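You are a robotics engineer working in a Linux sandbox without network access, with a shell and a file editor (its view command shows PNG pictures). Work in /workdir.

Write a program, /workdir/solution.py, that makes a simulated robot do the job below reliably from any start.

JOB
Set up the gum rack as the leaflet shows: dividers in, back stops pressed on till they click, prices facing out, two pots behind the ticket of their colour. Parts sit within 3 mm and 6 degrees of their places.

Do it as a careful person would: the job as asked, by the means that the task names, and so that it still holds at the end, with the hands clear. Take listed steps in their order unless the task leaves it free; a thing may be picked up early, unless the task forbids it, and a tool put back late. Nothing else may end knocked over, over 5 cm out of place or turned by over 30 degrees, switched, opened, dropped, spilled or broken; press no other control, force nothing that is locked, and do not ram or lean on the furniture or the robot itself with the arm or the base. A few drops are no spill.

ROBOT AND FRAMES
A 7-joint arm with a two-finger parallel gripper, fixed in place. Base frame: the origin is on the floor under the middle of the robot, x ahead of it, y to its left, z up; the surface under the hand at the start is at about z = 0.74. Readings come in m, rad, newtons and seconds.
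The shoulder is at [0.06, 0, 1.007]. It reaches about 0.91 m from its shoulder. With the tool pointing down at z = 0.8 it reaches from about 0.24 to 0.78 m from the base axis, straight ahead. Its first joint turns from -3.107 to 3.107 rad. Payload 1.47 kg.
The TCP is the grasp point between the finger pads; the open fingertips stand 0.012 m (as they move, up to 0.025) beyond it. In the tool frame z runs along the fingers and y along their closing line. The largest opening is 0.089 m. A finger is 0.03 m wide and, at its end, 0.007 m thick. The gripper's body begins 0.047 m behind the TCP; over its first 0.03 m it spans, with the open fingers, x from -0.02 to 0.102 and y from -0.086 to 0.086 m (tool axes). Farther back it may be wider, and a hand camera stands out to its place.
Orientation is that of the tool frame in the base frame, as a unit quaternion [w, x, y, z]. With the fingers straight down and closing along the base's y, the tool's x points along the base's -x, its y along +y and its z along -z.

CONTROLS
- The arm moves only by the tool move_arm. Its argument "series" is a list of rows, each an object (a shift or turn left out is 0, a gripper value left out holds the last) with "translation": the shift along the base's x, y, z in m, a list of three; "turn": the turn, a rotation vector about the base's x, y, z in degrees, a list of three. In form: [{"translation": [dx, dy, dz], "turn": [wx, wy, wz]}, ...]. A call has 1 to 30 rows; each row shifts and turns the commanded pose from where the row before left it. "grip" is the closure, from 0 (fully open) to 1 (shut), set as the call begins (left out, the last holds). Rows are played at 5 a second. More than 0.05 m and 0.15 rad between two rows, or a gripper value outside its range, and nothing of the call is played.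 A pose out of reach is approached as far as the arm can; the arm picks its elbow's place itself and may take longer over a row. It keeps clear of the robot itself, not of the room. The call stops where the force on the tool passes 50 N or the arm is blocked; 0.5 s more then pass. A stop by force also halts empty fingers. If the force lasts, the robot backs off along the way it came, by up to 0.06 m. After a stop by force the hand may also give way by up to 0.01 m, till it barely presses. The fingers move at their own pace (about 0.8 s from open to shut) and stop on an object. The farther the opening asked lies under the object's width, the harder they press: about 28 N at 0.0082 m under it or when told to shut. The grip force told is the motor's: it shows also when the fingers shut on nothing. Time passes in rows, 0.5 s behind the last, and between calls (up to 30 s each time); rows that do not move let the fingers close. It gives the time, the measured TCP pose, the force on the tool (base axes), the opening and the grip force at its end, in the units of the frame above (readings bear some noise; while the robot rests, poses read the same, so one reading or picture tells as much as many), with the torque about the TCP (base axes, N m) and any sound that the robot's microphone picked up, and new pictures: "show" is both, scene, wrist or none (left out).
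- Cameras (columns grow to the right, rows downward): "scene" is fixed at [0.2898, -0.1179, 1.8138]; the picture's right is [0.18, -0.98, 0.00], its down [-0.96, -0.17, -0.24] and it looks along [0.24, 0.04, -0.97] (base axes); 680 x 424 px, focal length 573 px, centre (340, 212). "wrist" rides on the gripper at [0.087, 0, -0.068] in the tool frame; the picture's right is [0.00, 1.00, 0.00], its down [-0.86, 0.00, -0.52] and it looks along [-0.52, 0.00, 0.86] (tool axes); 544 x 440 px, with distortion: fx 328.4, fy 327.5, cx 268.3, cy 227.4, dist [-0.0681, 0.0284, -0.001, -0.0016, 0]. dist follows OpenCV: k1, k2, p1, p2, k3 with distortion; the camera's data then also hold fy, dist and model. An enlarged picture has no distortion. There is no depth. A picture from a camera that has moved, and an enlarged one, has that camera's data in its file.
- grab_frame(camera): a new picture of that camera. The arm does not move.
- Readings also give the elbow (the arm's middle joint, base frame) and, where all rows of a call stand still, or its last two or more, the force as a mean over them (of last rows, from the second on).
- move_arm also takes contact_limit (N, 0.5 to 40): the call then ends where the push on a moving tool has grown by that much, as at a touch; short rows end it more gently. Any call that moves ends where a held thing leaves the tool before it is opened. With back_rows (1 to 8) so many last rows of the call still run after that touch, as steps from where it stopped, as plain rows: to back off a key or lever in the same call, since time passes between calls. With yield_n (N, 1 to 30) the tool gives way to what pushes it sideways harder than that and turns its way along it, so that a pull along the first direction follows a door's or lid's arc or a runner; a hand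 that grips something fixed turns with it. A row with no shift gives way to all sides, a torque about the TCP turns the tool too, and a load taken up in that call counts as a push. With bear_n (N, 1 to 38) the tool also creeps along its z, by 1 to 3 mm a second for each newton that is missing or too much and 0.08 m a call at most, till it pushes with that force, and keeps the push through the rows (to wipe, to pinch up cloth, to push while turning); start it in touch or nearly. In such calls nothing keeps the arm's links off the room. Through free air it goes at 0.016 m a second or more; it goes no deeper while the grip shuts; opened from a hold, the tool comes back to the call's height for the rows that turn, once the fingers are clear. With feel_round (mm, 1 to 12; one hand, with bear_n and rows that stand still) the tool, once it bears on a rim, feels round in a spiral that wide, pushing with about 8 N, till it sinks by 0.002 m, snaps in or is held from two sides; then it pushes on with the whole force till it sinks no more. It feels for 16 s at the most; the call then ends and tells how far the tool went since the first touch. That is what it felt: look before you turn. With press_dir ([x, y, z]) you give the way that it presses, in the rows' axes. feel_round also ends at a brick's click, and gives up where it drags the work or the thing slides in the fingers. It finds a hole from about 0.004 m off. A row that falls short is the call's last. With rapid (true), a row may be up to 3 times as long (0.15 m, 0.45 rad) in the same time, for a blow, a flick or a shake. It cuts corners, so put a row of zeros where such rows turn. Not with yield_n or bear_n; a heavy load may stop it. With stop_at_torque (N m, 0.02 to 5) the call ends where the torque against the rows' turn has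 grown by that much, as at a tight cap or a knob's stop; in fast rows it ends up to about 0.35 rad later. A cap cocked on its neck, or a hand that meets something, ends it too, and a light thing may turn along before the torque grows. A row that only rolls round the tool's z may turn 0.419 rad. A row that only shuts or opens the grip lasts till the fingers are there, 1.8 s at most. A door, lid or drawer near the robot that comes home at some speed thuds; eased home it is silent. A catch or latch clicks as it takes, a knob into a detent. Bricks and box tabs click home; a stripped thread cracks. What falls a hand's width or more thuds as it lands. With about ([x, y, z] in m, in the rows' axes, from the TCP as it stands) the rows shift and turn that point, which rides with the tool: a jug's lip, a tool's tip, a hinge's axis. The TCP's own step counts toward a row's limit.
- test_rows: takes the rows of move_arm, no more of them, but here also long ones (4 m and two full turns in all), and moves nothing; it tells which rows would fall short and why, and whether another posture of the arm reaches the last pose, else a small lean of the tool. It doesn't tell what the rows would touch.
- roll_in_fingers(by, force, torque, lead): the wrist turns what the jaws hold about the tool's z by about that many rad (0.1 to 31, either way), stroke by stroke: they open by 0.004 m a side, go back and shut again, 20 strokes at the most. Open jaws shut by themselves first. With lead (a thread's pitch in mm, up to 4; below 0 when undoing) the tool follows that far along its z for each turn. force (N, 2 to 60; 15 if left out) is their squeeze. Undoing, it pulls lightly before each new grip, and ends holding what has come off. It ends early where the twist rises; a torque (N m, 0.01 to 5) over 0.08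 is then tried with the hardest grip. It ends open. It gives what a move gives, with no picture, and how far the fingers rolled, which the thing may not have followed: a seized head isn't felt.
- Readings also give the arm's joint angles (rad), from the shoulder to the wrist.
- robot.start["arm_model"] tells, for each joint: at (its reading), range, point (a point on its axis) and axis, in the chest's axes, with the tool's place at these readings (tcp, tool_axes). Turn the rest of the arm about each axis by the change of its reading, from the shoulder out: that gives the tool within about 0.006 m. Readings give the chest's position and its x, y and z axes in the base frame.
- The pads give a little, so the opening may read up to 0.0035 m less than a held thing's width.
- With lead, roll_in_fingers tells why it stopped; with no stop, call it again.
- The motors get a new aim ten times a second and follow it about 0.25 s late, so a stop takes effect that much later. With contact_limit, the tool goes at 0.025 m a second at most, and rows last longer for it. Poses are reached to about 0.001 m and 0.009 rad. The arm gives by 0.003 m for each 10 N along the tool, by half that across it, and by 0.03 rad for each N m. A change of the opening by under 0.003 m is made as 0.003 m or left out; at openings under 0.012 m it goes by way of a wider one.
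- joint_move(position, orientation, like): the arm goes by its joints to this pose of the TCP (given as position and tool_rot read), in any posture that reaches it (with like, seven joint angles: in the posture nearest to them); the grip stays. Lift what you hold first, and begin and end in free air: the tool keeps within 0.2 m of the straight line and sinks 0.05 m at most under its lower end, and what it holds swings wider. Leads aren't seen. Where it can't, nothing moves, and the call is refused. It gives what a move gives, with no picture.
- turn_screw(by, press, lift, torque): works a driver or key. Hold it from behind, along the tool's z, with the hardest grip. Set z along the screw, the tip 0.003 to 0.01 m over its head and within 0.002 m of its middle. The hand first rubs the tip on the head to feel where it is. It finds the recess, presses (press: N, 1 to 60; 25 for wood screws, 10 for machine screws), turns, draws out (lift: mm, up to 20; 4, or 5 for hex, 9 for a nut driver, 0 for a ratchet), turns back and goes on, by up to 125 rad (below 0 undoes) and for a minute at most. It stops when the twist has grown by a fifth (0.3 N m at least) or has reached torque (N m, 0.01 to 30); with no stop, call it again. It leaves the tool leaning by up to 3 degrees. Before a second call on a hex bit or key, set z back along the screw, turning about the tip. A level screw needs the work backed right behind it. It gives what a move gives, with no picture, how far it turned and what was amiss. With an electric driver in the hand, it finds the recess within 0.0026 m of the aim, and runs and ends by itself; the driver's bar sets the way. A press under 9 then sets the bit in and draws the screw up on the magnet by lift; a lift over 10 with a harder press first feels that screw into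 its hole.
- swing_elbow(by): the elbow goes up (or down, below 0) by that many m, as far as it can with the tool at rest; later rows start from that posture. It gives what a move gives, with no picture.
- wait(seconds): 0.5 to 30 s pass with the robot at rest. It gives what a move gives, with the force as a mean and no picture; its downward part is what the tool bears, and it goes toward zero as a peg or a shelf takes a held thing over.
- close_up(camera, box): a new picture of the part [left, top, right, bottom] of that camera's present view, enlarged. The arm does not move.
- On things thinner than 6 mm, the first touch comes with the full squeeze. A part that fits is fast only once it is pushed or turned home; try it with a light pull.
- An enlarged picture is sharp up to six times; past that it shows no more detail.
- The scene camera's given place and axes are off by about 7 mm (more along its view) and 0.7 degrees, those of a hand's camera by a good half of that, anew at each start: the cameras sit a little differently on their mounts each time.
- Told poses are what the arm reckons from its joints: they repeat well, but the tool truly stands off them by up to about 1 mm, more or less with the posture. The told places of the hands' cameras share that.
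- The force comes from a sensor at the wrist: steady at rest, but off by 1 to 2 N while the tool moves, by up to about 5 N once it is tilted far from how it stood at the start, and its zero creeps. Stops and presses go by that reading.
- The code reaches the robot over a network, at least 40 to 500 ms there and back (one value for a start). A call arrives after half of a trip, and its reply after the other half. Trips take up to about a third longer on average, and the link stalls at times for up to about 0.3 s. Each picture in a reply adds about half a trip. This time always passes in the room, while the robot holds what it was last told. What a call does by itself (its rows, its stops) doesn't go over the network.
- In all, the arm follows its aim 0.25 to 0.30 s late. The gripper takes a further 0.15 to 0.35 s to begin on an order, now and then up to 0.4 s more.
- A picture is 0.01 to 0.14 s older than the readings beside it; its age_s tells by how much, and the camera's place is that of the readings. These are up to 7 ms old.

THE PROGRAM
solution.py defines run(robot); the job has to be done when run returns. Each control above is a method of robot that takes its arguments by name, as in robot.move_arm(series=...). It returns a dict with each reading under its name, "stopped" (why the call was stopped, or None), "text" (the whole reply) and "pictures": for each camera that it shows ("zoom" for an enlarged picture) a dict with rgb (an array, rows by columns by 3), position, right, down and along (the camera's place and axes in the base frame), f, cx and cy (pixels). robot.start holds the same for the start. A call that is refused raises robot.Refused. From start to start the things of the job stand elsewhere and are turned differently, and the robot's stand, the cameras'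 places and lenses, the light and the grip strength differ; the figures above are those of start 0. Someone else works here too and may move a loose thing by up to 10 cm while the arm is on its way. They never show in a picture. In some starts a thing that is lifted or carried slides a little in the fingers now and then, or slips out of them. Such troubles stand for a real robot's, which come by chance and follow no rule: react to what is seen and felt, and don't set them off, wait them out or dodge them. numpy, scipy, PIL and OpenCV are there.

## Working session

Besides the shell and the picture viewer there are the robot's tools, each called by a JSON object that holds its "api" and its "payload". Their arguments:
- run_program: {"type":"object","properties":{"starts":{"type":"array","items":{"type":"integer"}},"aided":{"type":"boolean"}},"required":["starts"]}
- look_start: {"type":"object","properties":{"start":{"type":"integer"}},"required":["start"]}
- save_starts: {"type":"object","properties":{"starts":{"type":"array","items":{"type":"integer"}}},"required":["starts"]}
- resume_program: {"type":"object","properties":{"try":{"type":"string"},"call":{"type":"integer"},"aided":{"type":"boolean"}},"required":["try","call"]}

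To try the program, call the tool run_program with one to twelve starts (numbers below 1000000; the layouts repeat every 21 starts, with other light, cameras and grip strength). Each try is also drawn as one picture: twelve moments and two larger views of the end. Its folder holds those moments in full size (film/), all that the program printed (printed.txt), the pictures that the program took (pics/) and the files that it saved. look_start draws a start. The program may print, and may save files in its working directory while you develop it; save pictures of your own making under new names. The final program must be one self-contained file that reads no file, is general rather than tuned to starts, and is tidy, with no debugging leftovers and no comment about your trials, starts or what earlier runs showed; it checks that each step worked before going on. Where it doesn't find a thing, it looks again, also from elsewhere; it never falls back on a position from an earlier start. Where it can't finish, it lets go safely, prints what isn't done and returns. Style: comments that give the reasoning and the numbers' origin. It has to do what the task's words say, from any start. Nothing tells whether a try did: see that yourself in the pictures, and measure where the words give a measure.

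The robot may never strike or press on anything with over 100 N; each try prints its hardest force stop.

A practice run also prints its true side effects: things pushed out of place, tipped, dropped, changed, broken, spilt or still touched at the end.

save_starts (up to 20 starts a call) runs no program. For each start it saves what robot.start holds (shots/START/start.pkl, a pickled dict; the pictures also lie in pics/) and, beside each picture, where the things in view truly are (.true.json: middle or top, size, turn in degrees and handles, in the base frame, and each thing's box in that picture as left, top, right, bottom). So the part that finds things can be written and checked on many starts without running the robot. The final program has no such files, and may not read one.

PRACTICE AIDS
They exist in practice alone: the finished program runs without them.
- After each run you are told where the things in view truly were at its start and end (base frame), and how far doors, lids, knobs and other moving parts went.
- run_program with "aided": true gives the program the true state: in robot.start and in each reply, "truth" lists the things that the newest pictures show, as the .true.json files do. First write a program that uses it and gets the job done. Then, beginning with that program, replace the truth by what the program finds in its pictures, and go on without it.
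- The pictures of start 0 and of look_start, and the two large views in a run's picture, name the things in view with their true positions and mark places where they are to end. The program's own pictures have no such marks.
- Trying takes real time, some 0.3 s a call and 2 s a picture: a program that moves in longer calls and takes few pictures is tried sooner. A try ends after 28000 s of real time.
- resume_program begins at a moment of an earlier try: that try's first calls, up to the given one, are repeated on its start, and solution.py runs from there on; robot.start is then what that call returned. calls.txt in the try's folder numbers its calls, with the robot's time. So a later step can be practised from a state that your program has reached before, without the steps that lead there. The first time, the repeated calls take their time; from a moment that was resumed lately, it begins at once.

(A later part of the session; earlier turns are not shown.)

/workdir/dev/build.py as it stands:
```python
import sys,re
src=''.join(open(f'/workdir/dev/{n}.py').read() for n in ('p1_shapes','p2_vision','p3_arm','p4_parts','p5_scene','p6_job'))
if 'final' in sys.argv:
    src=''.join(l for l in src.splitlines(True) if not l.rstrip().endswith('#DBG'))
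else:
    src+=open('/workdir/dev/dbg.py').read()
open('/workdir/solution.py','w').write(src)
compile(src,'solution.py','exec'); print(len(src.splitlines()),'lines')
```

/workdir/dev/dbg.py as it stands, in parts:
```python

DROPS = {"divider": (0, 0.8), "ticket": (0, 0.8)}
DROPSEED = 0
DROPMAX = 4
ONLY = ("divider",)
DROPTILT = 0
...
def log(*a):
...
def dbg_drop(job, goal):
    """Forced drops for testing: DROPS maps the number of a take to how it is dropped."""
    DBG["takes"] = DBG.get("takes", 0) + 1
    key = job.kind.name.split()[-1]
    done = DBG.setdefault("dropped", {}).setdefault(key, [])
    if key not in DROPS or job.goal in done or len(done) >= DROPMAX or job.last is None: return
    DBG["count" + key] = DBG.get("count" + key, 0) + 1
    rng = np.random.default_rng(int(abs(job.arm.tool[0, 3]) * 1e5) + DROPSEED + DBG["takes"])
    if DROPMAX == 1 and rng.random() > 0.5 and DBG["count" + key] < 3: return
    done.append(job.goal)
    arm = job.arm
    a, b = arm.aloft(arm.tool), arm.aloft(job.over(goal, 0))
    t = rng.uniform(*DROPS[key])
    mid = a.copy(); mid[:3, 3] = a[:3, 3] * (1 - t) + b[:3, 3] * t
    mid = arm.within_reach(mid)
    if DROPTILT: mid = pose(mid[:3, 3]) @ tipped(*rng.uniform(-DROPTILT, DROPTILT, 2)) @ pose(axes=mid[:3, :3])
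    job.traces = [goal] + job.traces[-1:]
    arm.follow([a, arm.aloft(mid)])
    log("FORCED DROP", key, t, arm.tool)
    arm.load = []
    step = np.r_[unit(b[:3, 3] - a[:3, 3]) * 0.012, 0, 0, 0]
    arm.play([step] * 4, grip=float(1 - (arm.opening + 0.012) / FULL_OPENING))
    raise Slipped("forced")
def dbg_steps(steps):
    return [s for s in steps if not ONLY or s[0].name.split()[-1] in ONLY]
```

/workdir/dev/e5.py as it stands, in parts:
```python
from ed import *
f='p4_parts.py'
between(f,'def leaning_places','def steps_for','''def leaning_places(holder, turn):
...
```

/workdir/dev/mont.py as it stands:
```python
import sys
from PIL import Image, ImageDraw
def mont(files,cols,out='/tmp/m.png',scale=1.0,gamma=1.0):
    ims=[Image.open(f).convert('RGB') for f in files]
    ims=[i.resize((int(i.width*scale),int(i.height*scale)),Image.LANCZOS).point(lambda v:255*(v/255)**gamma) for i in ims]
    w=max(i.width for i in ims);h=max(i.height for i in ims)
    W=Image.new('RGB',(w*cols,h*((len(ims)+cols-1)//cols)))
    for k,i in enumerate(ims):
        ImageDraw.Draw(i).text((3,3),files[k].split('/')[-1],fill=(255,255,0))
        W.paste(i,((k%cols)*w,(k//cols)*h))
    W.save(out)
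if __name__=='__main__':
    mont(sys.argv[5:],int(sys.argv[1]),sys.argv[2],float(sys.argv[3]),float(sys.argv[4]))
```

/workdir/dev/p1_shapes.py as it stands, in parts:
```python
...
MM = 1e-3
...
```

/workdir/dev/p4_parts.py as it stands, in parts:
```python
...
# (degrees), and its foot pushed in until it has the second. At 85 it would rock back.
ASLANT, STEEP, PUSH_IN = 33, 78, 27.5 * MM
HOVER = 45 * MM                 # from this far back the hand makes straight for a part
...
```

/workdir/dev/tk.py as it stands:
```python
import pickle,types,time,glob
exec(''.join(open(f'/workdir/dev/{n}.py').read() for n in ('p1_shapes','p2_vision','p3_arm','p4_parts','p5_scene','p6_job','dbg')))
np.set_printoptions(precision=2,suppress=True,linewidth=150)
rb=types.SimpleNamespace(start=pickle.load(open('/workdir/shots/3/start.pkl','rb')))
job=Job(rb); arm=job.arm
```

```bash
cd /workdir/dev && python3 - <<'E'
import re
s=open('dbg.py').read()
s=s.replace('DROPS = {"divider": (0, 0.8), "ticket": (0, 0.8)}','DROPS = {"divider": (0, 0.8), "ticket": (0, 0.8), "stop": (0, 0.6), "pot": (0, 0.5)}')
s=s.replace('ONLY = ("divider",)','ONLY = {"stop": 3}')
s=s.replace('''    return [s for s in steps if not ONLY or s[0].name.split()[-1] in ONLY]''','''    if not ONLY: return steps
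    return [s for k, n in ONLY.items() for s in [s for s in steps if s[0].name.split()[-1] == k][:n]]''')
s=s.replace("t = rng.uniform(*DROPS[key])","t = rng.uniform(*np.sqrt(DROPS[key])) ** 2")
open('dbg.py','w').write(s)
s=open('p4_parts.py').read()
s=s.replace("ASLANT, STEEP, PUSH_IN = 33, 78, 27.5 * MM","ASLANT, STEEP, PUSH_IN = 33, 78, 30 * MM")
open('p4_parts.py','w').write(s)
E
python3 build.py && head -c 600 dbg.py; cat > /workdir/dev/ev.sh <<'E'
#!/bin/bash
for d in "$@"; do echo "== $d"; grep -n '^PUSH\|^DRAG\|^FOUND\|^put\|TROUBLE\|^take\|FORCED\|DONE\|gripped' $d/log.txt | sed 's/blueberry/bb/; s/back stop/stop/; s/-0\.0/0/g; s/\.0\b//g; s/\.00\b//g' | cut -c1-${W:-150}; done
E
```

```text
2326 lines


DROPS = {"divider": (0, 0.8), "ticket": (0, 0.8), "stop": (0, 0.6), "pot": (0, 0.5)}
DROPSEED = 0
DROPMAX = 4
ONLY = {"stop": 3}
DROPTILT = 0
DBG = {"n": 0, "save": False, "log": None, "tag": ""}
def log(*a):
    def f(v):
        if isinstance(v, np.ndarray) and v.shape == (4, 4):
            u = untwist(v); return "<" + " ".join(f"{x*1e3:.1f}" for x in u[:3]) + "|" + " ".join(f"{x/DEG:.1f}" for x in u[3:]) + ">"
        if isinstance(v, np.ndarray): return "[" + " ".join(f"{x:.2f}" for x in v.ravel()) + "]"
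        if isinstance(v, (float, np.floating)): return f"{v:.2f}"
        return st
```

{"api": "run_program", "payload": {"starts": [69,70,71,72,73], "aided": true}}

```text
start 69: the program ran to its end; ended at 637 s after 338 calls; force stops 0; side effects: none; picture: runs/018_start69/film.png
truly, at the start (base frame, m): lane deck middle [0.623, -0.056, 0.752], turned 165.0 degrees; lane divider middle [0.557, 0.213, 0.772], turned -87.0 degrees; lane divider middle [0.56, 0.179, 0.772], turned -87.0 degrees; lane divider middle [0.562, 0.145, 0.772], turned -87.0 degrees; lane divider middle [0.564, 0.111, 0.772], turned -87.0 degrees; mint price ticket middle [0.583, 0.298, 0.774], turned -84.0 degrees; mint gum pot middle [0.73, -0.41, 0.78], turned -2.0 degrees; mint gum pot middle [0.442, -0.151, 0.78], turned 1.0 degrees; peach price ticket middle [0.631, 0.303, 0.774], turned -84.0 degrees; peach gum pot middle [0.669, -0.268, 0.78], turned 30.0 degrees; peach gum pot middle [0.49, -0.425, 0.78], turned -31.0 degrees; blueberry price ticket middle [0.535, 0.293, 0.774], turned -84.0 degrees; blueberry gum pot middle [0.556, -0.253, 0.78], turned 17.0 degrees; blueberry gum pot middle [0.48, -0.333, 0.78], turned 2.0 degrees; back stop middle [0.398, 0.272, 0.771], turned -117.0 degrees; back stop middle [0.774, 0.384, 0.771], turned -83.0 degrees
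truly, at the end (base frame, m): lane deck middle [0.623, -0.056, 0.752], turned 165.0 degrees; lane divider middle [0.558, 0.211, 0.772], turned -87.0 degrees; lane divider middle [0.56, 0.179, 0.772], turned -87.0 degrees; lane divider middle [0.562, 0.145, 0.772], turned -87.0 degrees; lane divider middle [0.564, 0.111, 0.772], turned -87.0 degrees; mint price ticket middle [0.58, 0.298, 0.774], turned -84.0 degrees; mint gum pot middle [0.73, -0.41, 0.78], turned -2.0 degrees; mint gum pot middle [0.442, -0.151, 0.78], turned 1.0 degrees; peach price ticket middle [0.632, 0.304, 0.774], turned -84.0 degrees; peach gum pot middle [0.669, -0.268, 0.78], turned 30.0 degrees; peach gum pot middle [0.49, -0.425, 0.78], turned -31.0 degrees; blueberry price ticket middle [0.535, 0.293, 0.774], turned -84.0 degrees; blueberry gum pot middle [0.556, -0.253, 0.78], turned 17.0 degrees; blueberry gum pot middle [0.48, -0.333, 0.78], turned 2.0 degrees; back stop middle [0.669, -0.123, 0.782], turned 166.0 degrees; back stop middle [0.609, -0.107, 0.782], turned 165.0 degrees
slip back stop [0.568 0.045 0.845] thud
slip back stop [0.752 0.303 0.846] thud
slip back stop [0.617 0.281 0.845] 
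The rack is set up.

start 70: the program ran to its end; ended at 2268 s after 1008 calls; force stops 0; side effects: none; picture: runs/018_start70/film.png
truly, at the start (base frame, m): lane deck middle [0.499, -0.119, 0.752], turned -25.0 degrees; lane divider middle [0.609, 0.158, 0.772], turned -90.0 degrees; lane divider middle [0.61, 0.124, 0.772], turned -90.0 degrees; lane divider middle [0.61, 0.09, 0.772], turned -90.0 degrees; lane divider middle [0.61, 0.056, 0.772], turned -90.0 degrees; mint price ticket middle [0.561, 0.238, 0.774], turned -79.0 degrees; mint gum pot middle [0.634, -0.55, 0.78], turned 1.0 degrees; mint gum pot middle [0.519, -0.302, 0.78], turned -54.0 degrees; peach price ticket middle [0.608, 0.247, 0.774], turned -79.0 degrees; peach gum pot middle [0.611, -0.305, 0.78], turned 26.0 degrees; peach gum pot middle [0.392, -0.37, 0.78], turned -14.0 degrees; blueberry price ticket middle [0.514, 0.229, 0.774], turned -79.0 degrees; blueberry gum pot middle [0.622, -0.466, 0.78], turned 59.0 degrees; blueberry gum pot middle [0.49, -0.423, 0.78], turned 39.0 degrees; back stop middle [0.383, 0.295, 0.771], turned -82.0 degrees; back stop middle [0.722, 0.292, 0.771], turned -95.0 degrees
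truly, at the end (base frame, m): lane deck middle [0.499, -0.119, 0.752], turned -25.0 degrees; lane divider middle [0.609, 0.156, 0.772], turned -90.0 degrees; lane divider middle [0.61, 0.124, 0.772], turned -90.0 degrees; lane divider middle [0.61, 0.09, 0.772], turned -90.0 degrees; lane divider middle [0.61, 0.056, 0.772], turned -90.0 degrees; mint price ticket middle [0.563, 0.239, 0.774], turned -79.0 degrees; mint gum pot middle [0.634, -0.55, 0.78], turned 1.0 degrees; mint gum pot middle [0.519, -0.302, 0.78], turned -54.0 degrees; peach price ticket middle [0.608, 0.247, 0.774], turned -79.0 degrees; peach gum pot middle [0.611, -0.305, 0.78], turned 26.0 degrees; peach gum pot middle [0.392, -0.37, 0.78], turned -14.0 degrees; blueberry price ticket middle [0.512, 0.229, 0.774], turned -79.0 degrees; blueberry gum pot middle [0.622, -0.466, 0.78], turned 59.0 degrees; blueberry gum pot middle [0.49, -0.423, 0.78], turned 39.0 degrees; back stop middle [0.465, -0.045, 0.782], turned -24.0 degrees; back stop middle [0.722, 0.292, 0.771], turned -95.0 degrees
slip back stop [0.396 0.245 0.844] thud
slip back stop [0.563 0.186 0.845] 
Not done: back stop, back stop (no back stop is to be found).

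start 71: the program ran to its end; ended at 626 s after 299 calls; force stops 0; side effects: none; picture: runs/018_start71/film.png
truly, at the start (base frame, m): lane deck middle [0.432, -0.054, 0.752], turned -168.0 degrees; lane divider middle [0.52, 0.21, 0.772], turned -84.0 degrees; lane divider middle [0.523, 0.176, 0.772], turned -84.0 degrees; lane divider middle [0.527, 0.142, 0.772], turned -84.0 degrees; lane divider middle [0.53, 0.109, 0.772], turned -84.0 degrees; mint price ticket middle [0.634, 0.303, 0.774], turned -89.0 degrees; mint gum pot middle [0.696, -0.416, 0.78], turned 14.0 degrees; mint gum pot middle [0.429, -0.247, 0.78], turned 95.0 degrees; peach price ticket middle [0.682, 0.304, 0.774], turned -89.0 degrees; peach gum pot middle [0.601, -0.295, 0.78], turned 13.0 degrees; peach gum pot middle [0.418, -0.365, 0.78], turned -82.0 degrees; blueberry price ticket middle [0.586, 0.302, 0.774], turned -89.0 degrees; blueberry gum pot middle [0.614, -0.401, 0.78], turned 33.0 degrees; blueberry gum pot middle [0.508, -0.365, 0.78], turned -156.0 degrees; back stop middle [0.489, 0.344, 0.771], turned -77.0 degrees; back stop middle [0.677, 0.398, 0.771], turned -68.0 degrees
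truly, at the end (base frame, m): lane deck middle [0.432, -0.053, 0.752], turned -168.0 degrees; lane divider middle [0.52, 0.209, 0.772], turned -84.0 degrees; lane divider middle [0.523, 0.176, 0.772], turned -84.0 degrees; lane divider middle [0.527, 0.142, 0.772], turned -84.0 degrees; lane divider middle [0.53, 0.109, 0.772], turned -84.0 degrees; mint price ticket middle [0.634, 0.303, 0.774], turned -89.0 degrees; mint gum pot middle [0.696, -0.416, 0.78], turned 14.0 degrees; mint gum pot middle [0.429, -0.247, 0.78], turned 95.0 degrees; peach price ticket middle [0.682, 0.304, 0.774], turned -89.0 degrees; peach gum pot middle [0.601, -0.295, 0.78], turned 13.0 degrees; peach gum pot middle [0.418, -0.365, 0.78], turned -82.0 degrees; blueberry price ticket middle [0.586, 0.302, 0.774], turned -89.0 degrees; blueberry gum pot middle [0.614, -0.401, 0.78], turned 33.0 degrees; blueberry gum pot middle [0.508, -0.365, 0.78], turned -156.0 degrees; back stop middle [0.503, -0.092, 0.782], turned -169.0 degrees; back stop middle [0.382, -0.118, 0.782], turned -168.0 degrees
slip back stop [0.492 0.279 0.844] thud
slip back stop [0.529 0.188 0.845] 
slip back stop [0.637 0.342 0.845] 
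The rack is set up.

start 72: the program ran to its end; ended at 597 s after 315 calls; force stops 0; side effects: none; picture: runs/018_start72/film.png
truly, at the start (base frame, m): lane deck middle [0.636, 0.058, 0.752], turned 4.0 degrees; lane divider middle [0.446, 0.321, 0.772], turned -79.0 degrees; lane divider middle [0.453, 0.288, 0.772], turned -79.0 degrees; lane divider middle [0.459, 0.255, 0.772], turned -79.0 degrees; lane divider middle [0.466, 0.221, 0.772], turned -79.0 degrees; mint price ticket middle [0.655, 0.304, 0.774], turned -85.0 degrees; mint gum pot middle [0.623, -0.34, 0.78], turned -21.0 degrees; mint gum pot middle [0.41, -0.078, 0.78], turned -152.0 degrees; peach price ticket middle [0.702, 0.308, 0.774], turned -85.0 degrees; peach gum pot middle [0.683, -0.115, 0.78], turned 16.0 degrees; peach gum pot middle [0.511, -0.319, 0.78], turned -11.0 degrees; blueberry price ticket middle [0.607, 0.299, 0.774], turned -85.0 degrees; blueberry gum pot middle [0.733, -0.238, 0.78], turned 50.0 degrees; blueberry gum pot middle [0.533, -0.229, 0.78], turned 13.0 degrees; back stop middle [0.632, 0.431, 0.771], turned -125.0 degrees; back stop middle [0.736, 0.417, 0.771], turned -128.0 degrees
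truly, at the end (base frame, m): lane deck middle [0.636, 0.057, 0.752], turned 5.0 degrees; lane divider middle [0.446, 0.321, 0.772], turned -79.0 degrees; lane divider middle [0.453, 0.288, 0.772], turned -79.0 degrees; lane divider middle [0.459, 0.255, 0.772], turned -79.0 degrees; lane divider middle [0.466, 0.221, 0.772], turned -79.0 degrees; mint price ticket middle [0.655, 0.304, 0.774], turned -85.0 degrees; mint gum pot middle [0.623, -0.34, 0.78], turned -21.0 degrees; mint gum pot middle [0.41, -0.078, 0.78], turned -152.0 degrees; peach price ticket middle [0.702, 0.308, 0.774], turned -85.0 degrees; peach gum pot middle [0.683, -0.115, 0.78], turned 16.0 degrees; peach gum pot middle [0.511, -0.319, 0.78], turned -11.0 degrees; blueberry price ticket middle [0.607, 0.299, 0.774], turned -85.0 degrees; blueberry gum pot middle [0.733, -0.238, 0.78], turned 50.0 degrees; blueberry gum pot middle [0.533, -0.229, 0.78], turned 13.0 degrees; back stop middle [0.632, 0.11, 0.782], turned 5.0 degrees; back stop middle [0.693, 0.115, 0.782], turned 5.0 degrees
slip back stop [0.536 0.411 0.845] thud
slip back stop [0.638 0.381 0.845] 
slip back stop [0.724 0.344 0.845] thud
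The rack is set up.

start 73: the program ran to its end; ended at 631 s after 325 calls; force stops 0; side effects: none; picture: runs/018_start73/film.png
truly, at the start (base frame, m): lane deck middle [0.428, -0.077, 0.752], turned -105.0 degrees; lane divider middle [0.641, 0.219, 0.772], turned -89.0 degrees; lane divider middle [0.642, 0.185, 0.772], turned -89.0 degrees; lane divider middle [0.643, 0.151, 0.772], turned -89.0 degrees; lane divider middle [0.643, 0.117, 0.772], turned -89.0 degrees; mint price ticket middle [0.626, 0.305, 0.774], turned -91.0 degrees; mint gum pot middle [0.708, -0.347, 0.78], turned -7.0 degrees; mint gum pot middle [0.648, -0.173, 0.78], turned -19.0 degrees; peach price ticket middle [0.674, 0.305, 0.774], turned -91.0 degrees; peach gum pot middle [0.617, -0.272, 0.78], turned 11.0 degrees; peach gum pot middle [0.593, -0.478, 0.78], turned -19.0 degrees; blueberry price ticket middle [0.578, 0.306, 0.774], turned -91.0 degrees; blueberry gum pot middle [0.609, -0.367, 0.78], turned -6.0 degrees; blueberry gum pot middle [0.515, -0.348, 0.78], turned 44.0 degrees; back stop middle [0.468, 0.248, 0.771], turned -114.0 degrees; back stop middle [0.671, 0.412, 0.771], turned -67.0 degrees
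truly, at the end (base frame, m): lane deck middle [0.426, -0.077, 0.752], turned -105.0 degrees; lane divider middle [0.641, 0.219, 0.772], turned -89.0 degrees; lane divider middle [0.642, 0.185, 0.772], turned -89.0 degrees; lane divider middle [0.643, 0.151, 0.772], turned -89.0 degrees; lane divider middle [0.643, 0.117, 0.772], turned -89.0 degrees; mint price ticket middle [0.626, 0.305, 0.774], turned -91.0 degrees; mint gum pot middle [0.708, -0.347, 0.78], turned -7.0 degrees; mint gum pot middle [0.648, -0.173, 0.78], turned -19.0 degrees; peach price ticket middle [0.674, 0.305, 0.774], turned -91.0 degrees; peach gum pot middle [0.617, -0.272, 0.78], turned 11.0 degrees; peach gum pot middle [0.593, -0.478, 0.78], turned -19.0 degrees; blueberry price ticket middle [0.578, 0.306, 0.774], turned -91.0 degrees; blueberry gum pot middle [0.609, -0.367, 0.78], turned -6.0 degrees; blueberry gum pot middle [0.515, -0.348, 0.78], turned 44.0 degrees; back stop middle [0.493, -0.031, 0.782], turned -105.0 degrees; back stop middle [0.461, -0.151, 0.782], turned -106.0 degrees
slip back stop [0.478 0.134 0.845] thud
slip back stop [0.316 0.289 0.844] thudthud
slip back stop [0.538 0.337 0.844] thud
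slip back stop [0.541 0.077 0.845] 
The rack is set up.
```

```bash
cd /workdir; W=130 bash dev/ev.sh runs/018_start70 | head -90; grep -c . runs/018_start70/log.txt
```

```text
== runs/018_start70
379:take stop <382.5 295.1 738.9|0 0 -82> grip <0 -18 61.8|180 0 0> 5 0 lean 0.03
390:  gripped 4.90
394:FORCED DROP stop 0.01 <366 289.2 906.8|-136 117.2 -0.2>
396:TROUBLE SLIP stop <396.2 245.4 844.3|0.3 -0.3 -81.5> thud
441:FOUND stop <245.6 245.6 763.8|-94.8 96 -48.1>
445:take stop <245.6 245.6 763.8|-94.8 96 -48.1> grip <0 -22.4 12|-69.3 -69.3 -69.3> 44 0 lean 36.72
457:  gripped 44.10
460:put None <359.1 301 746.7|0 -31.3 177.3> lean 70.31
527:FOUND stop <359.4 296.2 739.8|0 0 -179.8>
529:take stop <359.4 296.2 739.8|0 0 -179.8> grip <0 -18 61.8|180 0 0> 5 0 lean 0
542:  gripped 4.90
545:put deck <464.8 -45.2 751|-0.1 0 -25> lean 0.14
587:DONE stop [00 0 0 0 00 0]
616:take stop <581.7 339.1 739.2|0 0 -76.9> grip <0 -18 61.8|180 0 0> 5 0 lean 0.01
627:  gripped 4.90
631:FORCED DROP stop 0.25 <550.7 229.7 907|141.5 -111.3 -0.2>
633:TROUBLE SLIP stop <563.3 186.1 844.6|0 -0.2 -76.5> 
767:TROUBLE no stop is to be found
894:TROUBLE no stop is to be found
1021:TROUBLE no stop is to be found
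1147:TROUBLE no stop is to be found
1274:TROUBLE no stop is to be found
1401:TROUBLE no stop is to be found
1529:TROUBLE no stop is to be found
1656:TROUBLE no stop is to be found
1786:TROUBLE no stop is to be found
1912:TROUBLE no stop is to be found
2039:TROUBLE no stop is to be found
2166:TROUBLE no stop is to be found
2293:TROUBLE no stop is to be found
2422:TROUBLE no stop is to be found
2549:TROUBLE no stop is to be found
2678:TROUBLE no stop is to be found
2805:TROUBLE no stop is to be found
2934:TROUBLE no stop is to be found
3063:TROUBLE no stop is to be found
3064
```

```bash
cd /workdir && cat dev/p5_scene.py
```

```text
# ---------------------------------------------------------------- the scene

class Scene:
    """What is known to stand on the table, and the looking that keeps it up to date."""

    def __init__(self, arm):
        self.arm = arm
        self.spots = {sought: [] for sought in ALL_SOUGHT}      # where things were last seen
        # The parts in the deck and in the stands, as (shape, pose in the holder's frame).
        self.inside = {sought: [(sought.part, slot) for slot in sought.slots]
                       for sought in ALL_SOUGHT}

    def frame(self, holder):
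        return np.eye(4) if holder is None else self.spots[holder][0]

    def seat(self, goal):
        return self.frame(goal.holder) @ goal.seat

    def pose_of(self, goal):
        return self.seat(goal) @ goal.rest

    def filling(self, holder):
        return [piece for shape, place in self.inside[holder] for piece in moved(shape, place)]

    def things(self):
        """(shape, pose) of everything known."""
        return [(shape, spot @ place) for sought, spots in self.spots.items() for spot in spots
                for shape, place in [(sought.shape, np.eye(4))] + self.inside[sought]]

    def pieces(self):
        return [piece for shape, place in self.things() for piece in bodies(moved(shape, place))]

    def forget(self, kind, part):
        """Strikes a part that is being worked on from the things that stand about."""
        for sought, spots in self.spots.items():
            if sought.shape is kind.shape:
                spots[:] = [spot for spot in spots if apart(spot, part) > 0.015]
            elif spots:
                self.inside[sought] = [
                    (shape, place) for shape, place in self.inside[sought]
                    if shape is not kind.shape or apart(spots[0] @ place, part) > 0.015]

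    # ---- things that stand upright

    def search(self, view, sought, near=None):
        """(score, pose) of what may be the sought thing in a view, best first."""
        plan = Plan(view, self.arm.level, None if near is None else near[:2, 3],
                    0.5 if near is None else 0.16 + sought.size)
        filling = self.filling(sought)
        for piece in filling if sought.slots else ():
            piece.colour = OTHER
        in_deck = [place for shape, place in self.inside[THE_DECK] if shape is sought.shape]
        found = []
        for score, guess in plan.find(sought.shape + filling, sought.colour, sought.size,
                                      sought.height, sought.turns):
            # Wood and orange also show on the floor, so the table has to lie round it.
            ring = np.c_[np.cos(ALL_ROUND), np.sin(ALL_ROUND), 0 * ALL_ROUND]
            around = view.labels_at(guess[:3, 3] + ring * (0.02 + 0.7 * sought.size))
            if ((around == TABLE).sum() < 0.2 * (around != UNSEEN).sum() or
                    any(apart(self.frame(THE_DECK) @ place, guess) < 0.015 for place in in_deck)):
                continue
            place, agreement = self.refine([view], sought, guess, 4 * MM)
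            log("  cand", sought.name, place, score, agreement)  #DBG
            # A fallen stop or pot agrees with an upright one by up to 0.6.
            if agreement > (0.4 if sought.count == 1 else 0.67):
                found.append((score + agreement, place))
        return distinct(found, 0.6 * sought.size)

    def refine(self, views, sought, guess, slack):
        """Lays a thing that stands on the table on the edges in the views."""
        guess = flat(*guess[:2, 3], self.arm.level, yaw_of(guess))
        shape, covers = sought.shape, self.filling(sought)
        if any(part in POTS.values() for part, _ in self.inside[sought]):
            shape, covers = shape + covers, []      # pots hide most of the deck, so they count
        spread = (0.01, 0.01, 0.7 * MM, 0.002, 0.002, 0.1 if len(sought.turns) > 1 else FIXED)
        return measure(views, shape, guess, spread, slack, moved(covers, guess))

    def survey(self, everywhere=False):
        """Looks over the table from above, and to the sides while something is missing."""
        arm, views = self.arm, []
        found = {sought: [] for sought in ALL_SOUGHT}
        left = {sought: sought.count - sum(shape is sought.shape for shape, _ in self.inside[THE_DECK])
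                for sought in ALL_SOUGHT}
        side = 1 if arm.azimuth(arm.tool[:3, 3]) > 0 else -1
        for azimuth in np.array([40, 0, -40, -80, 80]) * side * DEG:
            if len(views) >= 3 and not everywhere and all(
                    sum(score > 1.3 for score, _ in found[each]) >= left[each] for each in found):
                break
            views.append(arm.go_and_look(arm.outlook(azimuth)))
            for sought in ALL_SOUGHT:
                found[sought] = distinct(found[sought] + self.search(views[-1], sought),
                                         0.6 * sought.size)
        for sought in ALL_SOUGHT:
            if found[sought] or sought.count > 1:
                self.spots[sought] = [place for _, place in found[sought][:left[sought]]]
            log("survey", sought.name, *[x for item in found[sought] for x in item])  #DBG
        return views

    def visit(self, sought):
        """Goes to look at where such a thing was last seen, and surveys the table again if
        it is gone: (view, its pose now)."""
        for sweep in range(3):
            spots = self.spots[sought]
            for spot in sorted(spots, key=lambda spot: norm(spot[:2, 3])):
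                view = self.arm.view(apply(spot, (0, 0, sought.height)))
                found = [place for score, place in self.search(view, sought, spot) if score > 1.1]
                others = [other for other in spots if other is not spot]
                if found:
                    place = min(found, key=lambda place: apart(place, spot))
                    log("  visit", sought.name, "MOVED" * int(apart(place, spot) > 0.015), apart(place, spot) / MM)  #DBG
                    spots[:] = [place] + [other for other in others if apart(other, place) > 0.03]
                    return view, place
                log("  visit", sought.name, "GONE")  #DBG
                if sought.count > 1:
                    spots[:] = others
            if sweep < 2:
                self.survey(everywhere=sweep > 0)
        raise Trouble(f"no {sought.name} is to be seen")

    def see(self, holder, views, least=0.5):
        """Measures the deck or a stand anew. False if it is not where it was."""
        place, agreement = self.refine(views, holder, self.frame(holder), 3 * MM)
        log("  deck", place, agreement)  #DBG
        if agreement > least:
            self.spots[holder] = [place]
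        return agreement > least

    def take_stock(self, stand):
        """Goes to see which part is in which slot of a stand."""
        view, place = self.visit(stand)
        kinds = [A_DIVIDER] if stand is DIVIDERS else A_TICKET.values()
        self.inside[stand] = []
        for slot, kind in itertools.product(stand.slots, kinds):
            part, agreement = measure([view], kind.shape, place @ slot,
                                      (MM, MM, FIXED, 0.04, FIXED, 0.01), 3 * MM,
                                      moved(stand.shape, place))
            log("  slot", kind.name, part, agreement, shows_colour(view, kind, part))  #DBG
            if agreement > 0.5 and shows_colour(view, kind, part):
                self.inside[stand].append((kind.shape, inv(place) @ part))

    def locate(self, kind):
        """Where a part of this kind waits for its turn."""
        if not is_flat(kind):
            return Goal(None, self.visit(kind.source)[1], np.eye(4))
        for _ in range(2):
            self.take_stock(kind.source)
            goals = [Goal(kind.source, place, np.eye(4))
                     for shape, place in self.inside[kind.source] if shape is kind.shape]
            if goals:
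                return min(goals, key=lambda goal: norm(self.pose_of(goal)[:2, 3]))
        raise Trouble(f"no {kind.name} is in its stand")

    def confirm(self, kind, goal):
        """Looks, from two sides if need be, whether a part is at a place: its pose, or None.
        A ticket is always seen from both, since a back in the shade can pass for a label."""
        views = []
        for side in (-1, 1):
            x, y, _ = self.pose_of(goal)[:3, :3].T
            sides = [side * y] if is_ticket(kind) else [y, -y] if side < 0 else [x, -x]
            views.append(self.arm.view(apply(self.pose_of(goal), middle_of(kind.shape)), 0.26, sides))
            if goal.holder and not self.see(goal.holder, views[-1:]):
                views = [self.visit(goal.holder)[0]]
            if is_ticket(kind) and side < 0:
                continue
            # One view cannot tell a higher part from a nearer one, so the height is taken as
            # known. In a slot, so is the place of the foot; there the part can only lean.
            in_slot = is_flat(kind) and goal.holder
            spread = (MM, 0.3 * MM, 0.4 * MM, 0.05) if in_slot else (2 * MM, 2 * MM, 0.4 * MM, 0.005)
            covers = self.pieces()
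            part, agreement = measure(views, kind.shape, self.pose_of(goal), spread + (0.01, 0.02),
                                      4 * MM, covers, about=self.seat(goal))
            log("CONFIRM", kind.name, untwist(inv(self.pose_of(goal)) @ part) * 1e3, agreement, any(shows_colour(view, kind, part) for view in views))  #DBG
            if agreement > 0.6 and any(shows_colour(view, kind, part) for view in views):
                return right_way_round(views, kind, part, covers) if is_ticket(kind) else part
        return None

    # ---- parts that have fallen

    def hunt(self, kind, near=None):
        """The pose of a part that may lie anyhow: near a point, or else anywhere."""
        arm = self.arm
        alike = {ORANGE} if kind is A_STOP else {kind.colour, OTHER, *FLAVOURS}
        known = [piece for piece in self.pieces() if piece.colour in alike]
        known += moved(LEAFLET, arm.leaflet)
        start = arm.tool[:3, 3] if near is None else near
        azimuths = sorted(np.arange(-80, 81, 32) * DEG, key=lambda a: abs(a - arm.azimuth(start)))
        tried = []
        for azimuth in [None] * (near is not None) + azimuths:
            view = (arm.view((*near[:2], arm.level), 0.34) if azimuth is None
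                    else arm.go_and_look(arm.outlook(azimuth)))
            plan = Plan(view, arm.level + 0.015, ignoring=known)
            patches = plan.patches(kind.colour, 28 * MM if is_ticket(kind) else 6 * MM)
            log("HUNT", kind.name, azimuth, *[patch * 1e3 for patch in patches])  #DBG
            for patch in sorted(patches, key=lambda patch: norm(patch - start[:2]))[:3]:
                if norm(patch - arm.shoulder[:2]) < 0.9 and sum(
                        norm(patch - other) < 0.03 for other in tried) < 2:
                    tried.append(patch)
                    part = self.size_up(kind, np.r_[patch, plan.level], known)
                    if part is not None:
                        return part
        raise Trouble(f"no {kind.name} is to be found")

    def size_up(self, kind, centre, known):
        """The pose of a part near `centre`, from three sides; None if it is something else."""
        arm, views = self.arm, []
        for angle in arm.azimuth(centre) + np.array([0, 120, -120]) * DEG:
            with contextlib.suppress(Trouble):
                views.append(arm.view(centre, 0.27, [(np.cos(angle), np.sin(angle), 0)]))
        dbg_stray(self, kind, centre, known, views)  #DBG
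        return self.make_out(kind, centre, known, views) if len(views) > 1 else None

    def make_out(self, kind, centre, known, views):
        level, middle, covers = self.arm.level, middle_of(kind.shape), self.pieces()
        plans = [Plan(view, level, centre[:2], 0.2, ignoring=known) for view in views]
        for plan in plans if is_ticket(kind) else ():
            plan.patches(kind.colour, 28 * MM)      # fills in the label
        fits = []
        for score, part in attitudes(plans, kind.shape, centre):
            for slack in (6 * MM, 2 * MM):
                part, agreement = measure(views, kind.shape, part, (5 * MM,) * 3 + (0.1,) * 3,
                                          slack, covers, about=pose(apply(part, middle)))
            log("  attitude", part, score, agreement, heights(kind.shape, part)[0] / MM)  #DBG
            if heights(kind.shape, part)[0] > level - 3 * MM:
                fits.append((agreement + 0.5 * score, agreement, part))
        _, agreement, part = max(fits, key=lambda item: item[0], default=(0, 0, None))
        if agreement < 0.55:
            return None
        # Most likely it rests on one of its faces, and on the table.
        level_part, level_agreement = measure(
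            views, kind.shape, settled(kind.shape, part), (MM, MM, MM, FIXED, FIXED, 0.02), 2 * MM,
            covers, about=pose(apply(part, middle)))
        log("  settled", level_part, level_agreement, agreement, heights(kind.shape, level_part)[0] / MM)  #DBG
        if level_agreement > max(agreement - 0.2, 0.55):
            above = heights(kind.shape, level_part)[0] - level
            part = raised(level_part, -above * (above < 3 * MM))
        return right_way_round(views, kind, part, covers) if is_ticket(kind) else part

    def bare_spots(self, near, radius):
        """A few bare places on the table, in easy reach and close to the point `near`."""
        arm, spots = self.arm, []
        for swing in np.array([0, 30, -30, 60, -60]) * DEG:
            azimuth = np.clip(arm.azimuth(near) + swing, -1.4, 1.4)
            plan = Plan(arm.go_and_look(arm.outlook(azimuth)), arm.level, cell=4 * MM)
            bare = cv2.morphologyEx((plan.labels == TABLE).astype(np.uint8), cv2.MORPH_CLOSE,
                                    np.ones((2, 2)))
            rows, columns = np.nonzero(cv2.distanceTransform(bare, cv2.DIST_L2, 3) > radius / plan.cell)
            places = plan.corner + np.c_[columns, rows] * plan.cell
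            places = places[np.abs(norm(places - arm.shoulder[:2], axis=1) - 0.485) < 0.135]
            spots = distinct(spots + [(-norm(place - near[:2]), flat(*place, arm.level))
                                      for place in places[::3]], 0.07)
            if len(spots) >= 3:
                break
        return [place for _, place in spots[:5]]

    # ---- getting ready

    def read_leaflet(self, views):
        """Places the leaflet, and returns the lanes' flavours as it shows them."""
        arm = self.arm
        for azimuth in np.array([20, -20, 60, -60, 0]) * DEG:
            arm.leaflet, length = find_leaflet(views, arm.level)
            orders = [read_lanes(view, arm.leaflet) for view in views if length > 0.3]
            log("leaflet", arm.leaflet, length, orders)  #DBG
            if any(orders):
                return next(filter(None, orders))
            views = views + [arm.go_and_look(arm.outlook(azimuth))]
        raise Trouble("the leaflet cannot be read")

    def see_fingers(self):
        """Finds the camera's true place on the hand from the shut fingers, and returns the
        view. It may be 10 mm off its told place, so the fit starts from all over that range."""
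        arm = self.arm
        azimuth = arm.azimuth(arm.tool[:3, 3])
        round_tips = np.vstack([grid([15], (-9, 9), (12, 22)), grid([15], (-4, 4), [26])])
        arm.grip(0)
        for turn in [azimuth] + sorted(np.arange(-70, 71, 20) * DEG, key=lambda a: abs(a - azimuth)):
            arm.travel(arm.outlook(turn))
            view = arm.look(3, apply(arm.tool, (0.015, 0, 0.012)))
            fits = []
            for shift in grid(range(-12, 13, 4), range(-12, 13, 4), [0]):
                start = arm.mount @ pose(shift)
                tips = Sight(view, SHUT_FINGERS, lambda x, start=start: inv(start @ pose(x)))
                x = fit([tips], [3 * MM] * 3, 2.5 * MM)
                fits.append((tips.agreement(x) - norm(x + shift), start @ pose(x)))
            agreement, mount = max(fits, key=lambda item: item[0])
            view.camera, view.blanked = view.tool @ mount, view.labels
            behind = view.labels_at(apply(view.tool, round_tips))
            log("fingers", agreement, behind, untwist(inv(arm.mount) @ mount) * 1e3)  #DBG
            if agreement > 0.9 and DARK not in behind:      # black on black would mislead
                arm.mount = mount
                arm.grip(FULL_OPENING)
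                return view
        raise Trouble("the fingers cannot be made out in the hand camera")

    def calibrate(self, fingers):
        """Finds the camera's true aim, and the table's height, from the deck seen from three
        sides together with the view of the fingers. False if these do not agree."""
        arm = self.arm
        deck, mount = self.visit(THE_DECK)[1], arm.mount
        middle = deck[:3, 3]
        # Unknown: the mount, the deck, and how far the tool stands off each told pose.
        spread = [2 * MM] * 3 + [0.007] * 3 + [0.01] * 3 + [0.001, 0.001, 0.05] + [0.3 * MM] * 9
        sights = [Sight(fingers, SHUT_FINGERS, lambda x: inv(mount @ twist(x[:6])))]
        for first, turn, lean, distance in ((12, 0, 10, 0.3), (15, -110, 0, 0.25), (18, 110, 0, 0.25)):
            ahead = pose(-apply(mount, (0, 0, distance)))
            options = [(abs(other - turn) * DEG,
                        hand(middle, arm.azimuth(middle) + other * DEG, lean * DEG) @ ahead)
                       for other in range(turn - 60, turn + 61, 10)]
            _, tool = easiest(options, arm.strain)
            if tool is None:
                return False
            view = arm.go_and_look(tool, 1.2, middle)

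            def place(x, first=first, tool=view.tool):
                camera = pose(x[first:first + 3]) @ tool @ mount @ twist(x[:6])
                return inv(camera) @ deck @ twist(x[6:12])

            sights.append(Sight(view, DECK, place, moved(view.in_hand, inv(deck) @ view.tool)))
        for slack in (5 * MM, 10 * MM, 15 * MM):
            x = fit(sights, spread, slack)
            log("calibrated", x[:6] * 1e3, np.array([s.agreement(x) for s in sights]), deck @ twist(x[6:12]))  #DBG
            dbg_fit(sights, x, 0)  #DBG
            if min(sight.agreement(x) for sight in sights) > 0.7:
                arm.mount, self.spots[THE_DECK] = mount @ twist(x[:6]), [deck @ twist(x[6:12])]
                arm.level = self.frame(THE_DECK)[2, 3]
                return True
        return False
```

```bash
cd /workdir && sed -n 633,767p runs/018_start70/log.txt | grep -v '^      t\|^   fit' | cut -c1-200; python3 dev/mont.py 1 dev/m.png 1 0.8 runs/018_start70/stray002.jpg; ls runs/018_start70 | grep -c stray
```

```text
TROUBLE SLIP back stop <563.3 186.1 844.6|-0.0 -0.2 -76.5> 
HUNT back stop None [522.63 200.73]
  attitude <547.5 200.2 766.0|-28.8 -82.2 75.8> 0.76 0.49 738.92
  attitude <549.2 199.7 768.6|-30.7 -84.4 73.9> 0.76 0.48 741.41
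  attitude <549.4 196.0 789.7|-108.2 -126.5 54.3> 0.68 0.36 741.47
  attitude <508.3 182.5 766.8|-70.4 63.0 -46.2> 0.68 0.35 742.18
  attitude <554.5 187.1 801.3|-154.9 -25.5 65.0> 0.65 0.36 748.81
  attitude <549.7 199.9 772.2|-36.0 -91.7 75.0> 0.74 0.38 745.67
  attitude <548.0 195.7 789.7|-104.3 -126.8 55.9> 0.67 0.40 743.64
  attitude <545.7 197.6 788.1|-44.2 -133.6 31.6> 0.63 0.26 743.48
  attitude <550.1 198.6 774.9|-57.0 -95.7 95.3> 0.71 0.36 751.73
  attitude <519.2 172.0 793.2|-123.5 84.6 39.2> 0.67 0.45 733.01
HUNT back stop 0.28 [530.07 189.58]
  attitude <549.8 199.8 765.8|-35.3 -85.0 78.5> 0.76 0.37 739.78
  attitude <550.3 197.2 789.2|116.8 119.1 -47.8> 0.69 0.40 732.71
  attitude <511.3 185.7 758.7|-59.8 55.6 -52.8> 0.69 0.47 734.99
  attitude <552.4 186.4 800.5|-156.8 -32.0 55.0> 0.67 0.45 745.76
  attitude <556.1 197.4 790.9|-87.7 -111.5 72.1> 0.69 0.39 763.48
  attitude <548.4 200.8 767.8|-28.4 -84.5 74.1> 0.77 0.47 740.38
  attitude <550.9 193.4 797.2|120.2 -99.9 -25.8> 0.65 0.35 733.34
  attitude <550.6 191.0 803.8|-68.4 -128.5 28.5> 0.69 0.34 758.32
  attitude <556.0 197.4 790.8|-87.4 -111.3 72.6> 0.69 0.39 763.42
  attitude <551.9 196.0 791.3|-95.5 -120.9 60.4> 0.69 0.38 753.75
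HUNT back stop 0.84 [556.23 178.65]
  attitude <550.8 196.9 788.7|117.1 125.6 -52.1> 0.69 0.43 735.81
  attitude <511.2 186.9 759.0|-52.3 56.8 -45.6> 0.73 0.51 733.32
  attitude <542.0 195.1 793.0|-16.4 156.9 -23.6> 0.66 0.38 736.32
  attitude <552.9 197.0 791.6|-98.1 -119.5 64.4> 0.67 0.33 754.14
  attitude <542.7 190.3 796.6|-19.5 171.3 -5.5> 0.63 0.33 734.01
  attitude <539.3 194.8 797.7|142.0 -88.5 37.4> 0.62 0.30 734.86
  attitude <531.5 205.3 793.9|117.1 -35.7 49.0> 0.68 0.40 741.19
  attitude <531.4 205.3 793.9|116.9 -35.6 49.1> 0.68 0.41 741.28
  attitude <541.6 197.7 799.4|118.3 -112.4 37.2> 0.61 0.28 737.83
  attitude <539.7 200.3 790.3|-24.1 156.8 -44.6> 0.61 0.37 744.88
HUNT back stop -0.28
HUNT back stop 1.40
HUNT back stop -0.84
HUNT back stop -1.40
TROUBLE no back stop is to be found
118
```

View /workdir/dev/m.png

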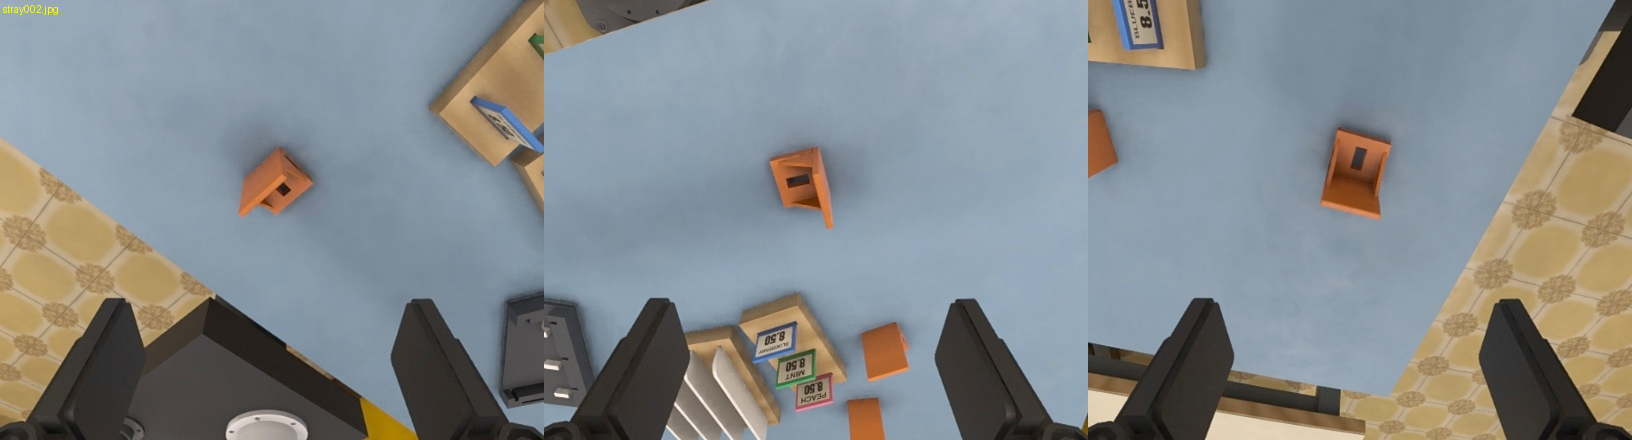

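```bash
cd /workdir && python3 dev/mont.py 1 dev/m.png 1 0.8 runs/018_start70/stray003.jpg; cat dev/tstray.py; grep -n "def attitudes" -A60 dev/p2_vision.py
```

```text
exec(open('/workdir/dev/tk.py').read())
import sys
KINDS={k.name:k for k in [A_DIVIDER,A_STOP,*A_TICKET.values(),*A_POT.values()]}
shapes = [DECK, DIVIDER, BACK_STOP, DIVIDER_STAND, TICKET_STAND, *TICKETS.values(), *POTS.values()]
verbose='-v' in sys.argv
if not verbose: log=lambda *a:None
for f in sys.argv[1:]:
    if f=='-v': continue
    d=pickle.load(open(f,'rb')); kind=KINDS[d['name']]
    views=[View(dict(p,rgb=cv2.imdecode(p['rgb'],1)),t,d['w'],d['mount'],g) for p,t,g in zip(d['pics'],d['tools'],d['gain'])]
    sc=job.scene; arm.level=d['level']; arm.leaflet=d['leaflet']; sc.things=lambda:[(shapes[i],p) for i,p in d['things']]
    alike = {ORANGE} if kind is A_STOP else {kind.colour, OTHER, *FLAVOURS}
    known=[p for p in sc.pieces() if p.colour in alike]+moved(LEAFLET,arm.leaflet)
    DBG['truth']=d['truth']; t=time.time()
    part=sc.make_out(kind,d['centre'],known,views)
    if part is None: print(f[-28:],kind.name,'NONE',d['centre'].round(3)); continue
    r=dbg_near(kind,part)
    print(f[-28:],kind.name,'tilt %.1f low %.1f'%(tilt_of(part)/DEG,(heights(kind.shape,part)[0]-arm.level)*1e3),r and (r[0].round(1),r[1:]),'%.0fs'%(time.time()-t))
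    DBG['save']=True; DBG['tag']='/workdir/dev/s_'; DBG['n']=sys.argv.index(f)-1
    _log=log; log=lambda *a:None
    measure(views,kind.shape,part,(1e-6,)*6,0.5*MM,sc.pieces()); DBG['save']=False; log=_log
330:def attitudes(plans, shape, centre):
331-    """The likeliest (score, pose) of a shape that lies anyhow with its middle near `centre`."""
332-    middle, corners = middle_of(shape), corners_of(shape)
333-
334-    def tried(turn, centre, reach):
335-        slid = [plan.slide(shape, pose(centre) @ turn @ pose(-middle), reach) for plan in plans]
336-        centre, miss = crossing(plans, [apply(frame, middle) for _, frame in slid])
337-        sunk = plans[0].level - centre[2] - apply(turn, corners - middle)[:, 2].min()
338-        return np.mean([score for score, _ in slid]) - 15 * miss - 10 * max(0, sunk), turn, centre
339-
340-    # Turns that give the same set of corners look the same, and are tried once.
341-    turns = {np.sort((apply(turn, corners - middle) @ (1, 2.7, 7.3) / MM).round()).tobytes(): turn
342-             for turn in ATTITUDES}
343-    found = []
344-    for best in sorted((tried(turn, centre, 24 * MM) for turn in turns.values()),
345-                       key=lambda item: -item[0])[:10]:
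346-        for angle in (8, 8, 4, 2):
347-            for step in np.vstack([np.eye(3), -np.eye(3)]) * angle:
348-                best = max(best, tried(tipped(*step) @ best[1], best[2], 8 * MM),
349-                           key=lambda item: item[0])
350-        found.append((best[0], pose(best[2]) @ best[1] @ pose(-middle)))
351-    return found
352-
353-
354-def distinct(scored, spacing):
355-    """Of (score, pose) pairs closer together than `spacing`, only the best."""
356-    kept = []
357-    for item in sorted(scored, key=lambda item: -item[0]):
358-        if all(apart(item[1], other[1]) > spacing for other in kept):
359-            kept.append(item)
360-    return kept
361-
362-
363-def find_leaflet(views, level):
364-    """The leaflet's pose (y away from the robot) and the length of foot that was seen.
365-    Its foot is the longest straight border between a large white patch and the table."""
366-    border = []
367-    for view in views:
368-        plan = Plan(view, level)
369-        white = cv2.morphologyEx((plan.labels == WHITE).astype(np.uint8), cv2.MORPH_CLOSE, np.ones((5, 5)))
370-        white = cv2.morphologyEx(white, cv2.MORPH_OPEN, np.ones((5, 5)))
371-        _, patches, stats, _ = cv2.connectedComponentsWithStats(white)
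372-        large = (white > 0) & (stats[patches, cv2.CC_STAT_AREA] * plan.cell ** 2 > 0.008)
373-        inner = cv2.erode(large.astype(np.uint8), np.ones((3, 3))) > 0
374-        by_table = cv2.dilate((plan.labels == TABLE).astype(np.uint8), np.ones((7, 7))) > 0
375-        rows, columns = np.nonzero(large & ~inner & by_table)
376-        border.append(plan.corner + np.c_[columns, rows] * plan.cell)
377-    border = np.vstack(border)
378-    border = border[norm(border, axis=1) < 1.2]
379-    best = np.zeros((0, 2))
380-    for first, second in np.random.default_rng(0).choice(border, (400, 2)) if len(border) else []:
381-        normal = unit((second - first)[::-1] * (1, -1))
382-        if norm(second - first) > 0.08 and abs(normal @ unit(first + second)) > 0.6:
383-            on_line = border[np.abs((border - first) @ normal) < 5 * MM]
384-            best = max(best, on_line, key=len)
385-    if len(best) < 50:
386-        return None, 0.0
387-    middle = best.mean(axis=0)
388-    way = np.linalg.svd(best - middle, full_matrices=False)[2][0]
389-    way *= np.sign(way[0] * middle[1] - way[1] * middle[0])
390-    low, high = np.percentile((best - middle) @ way, (0.5, 99.5))
```

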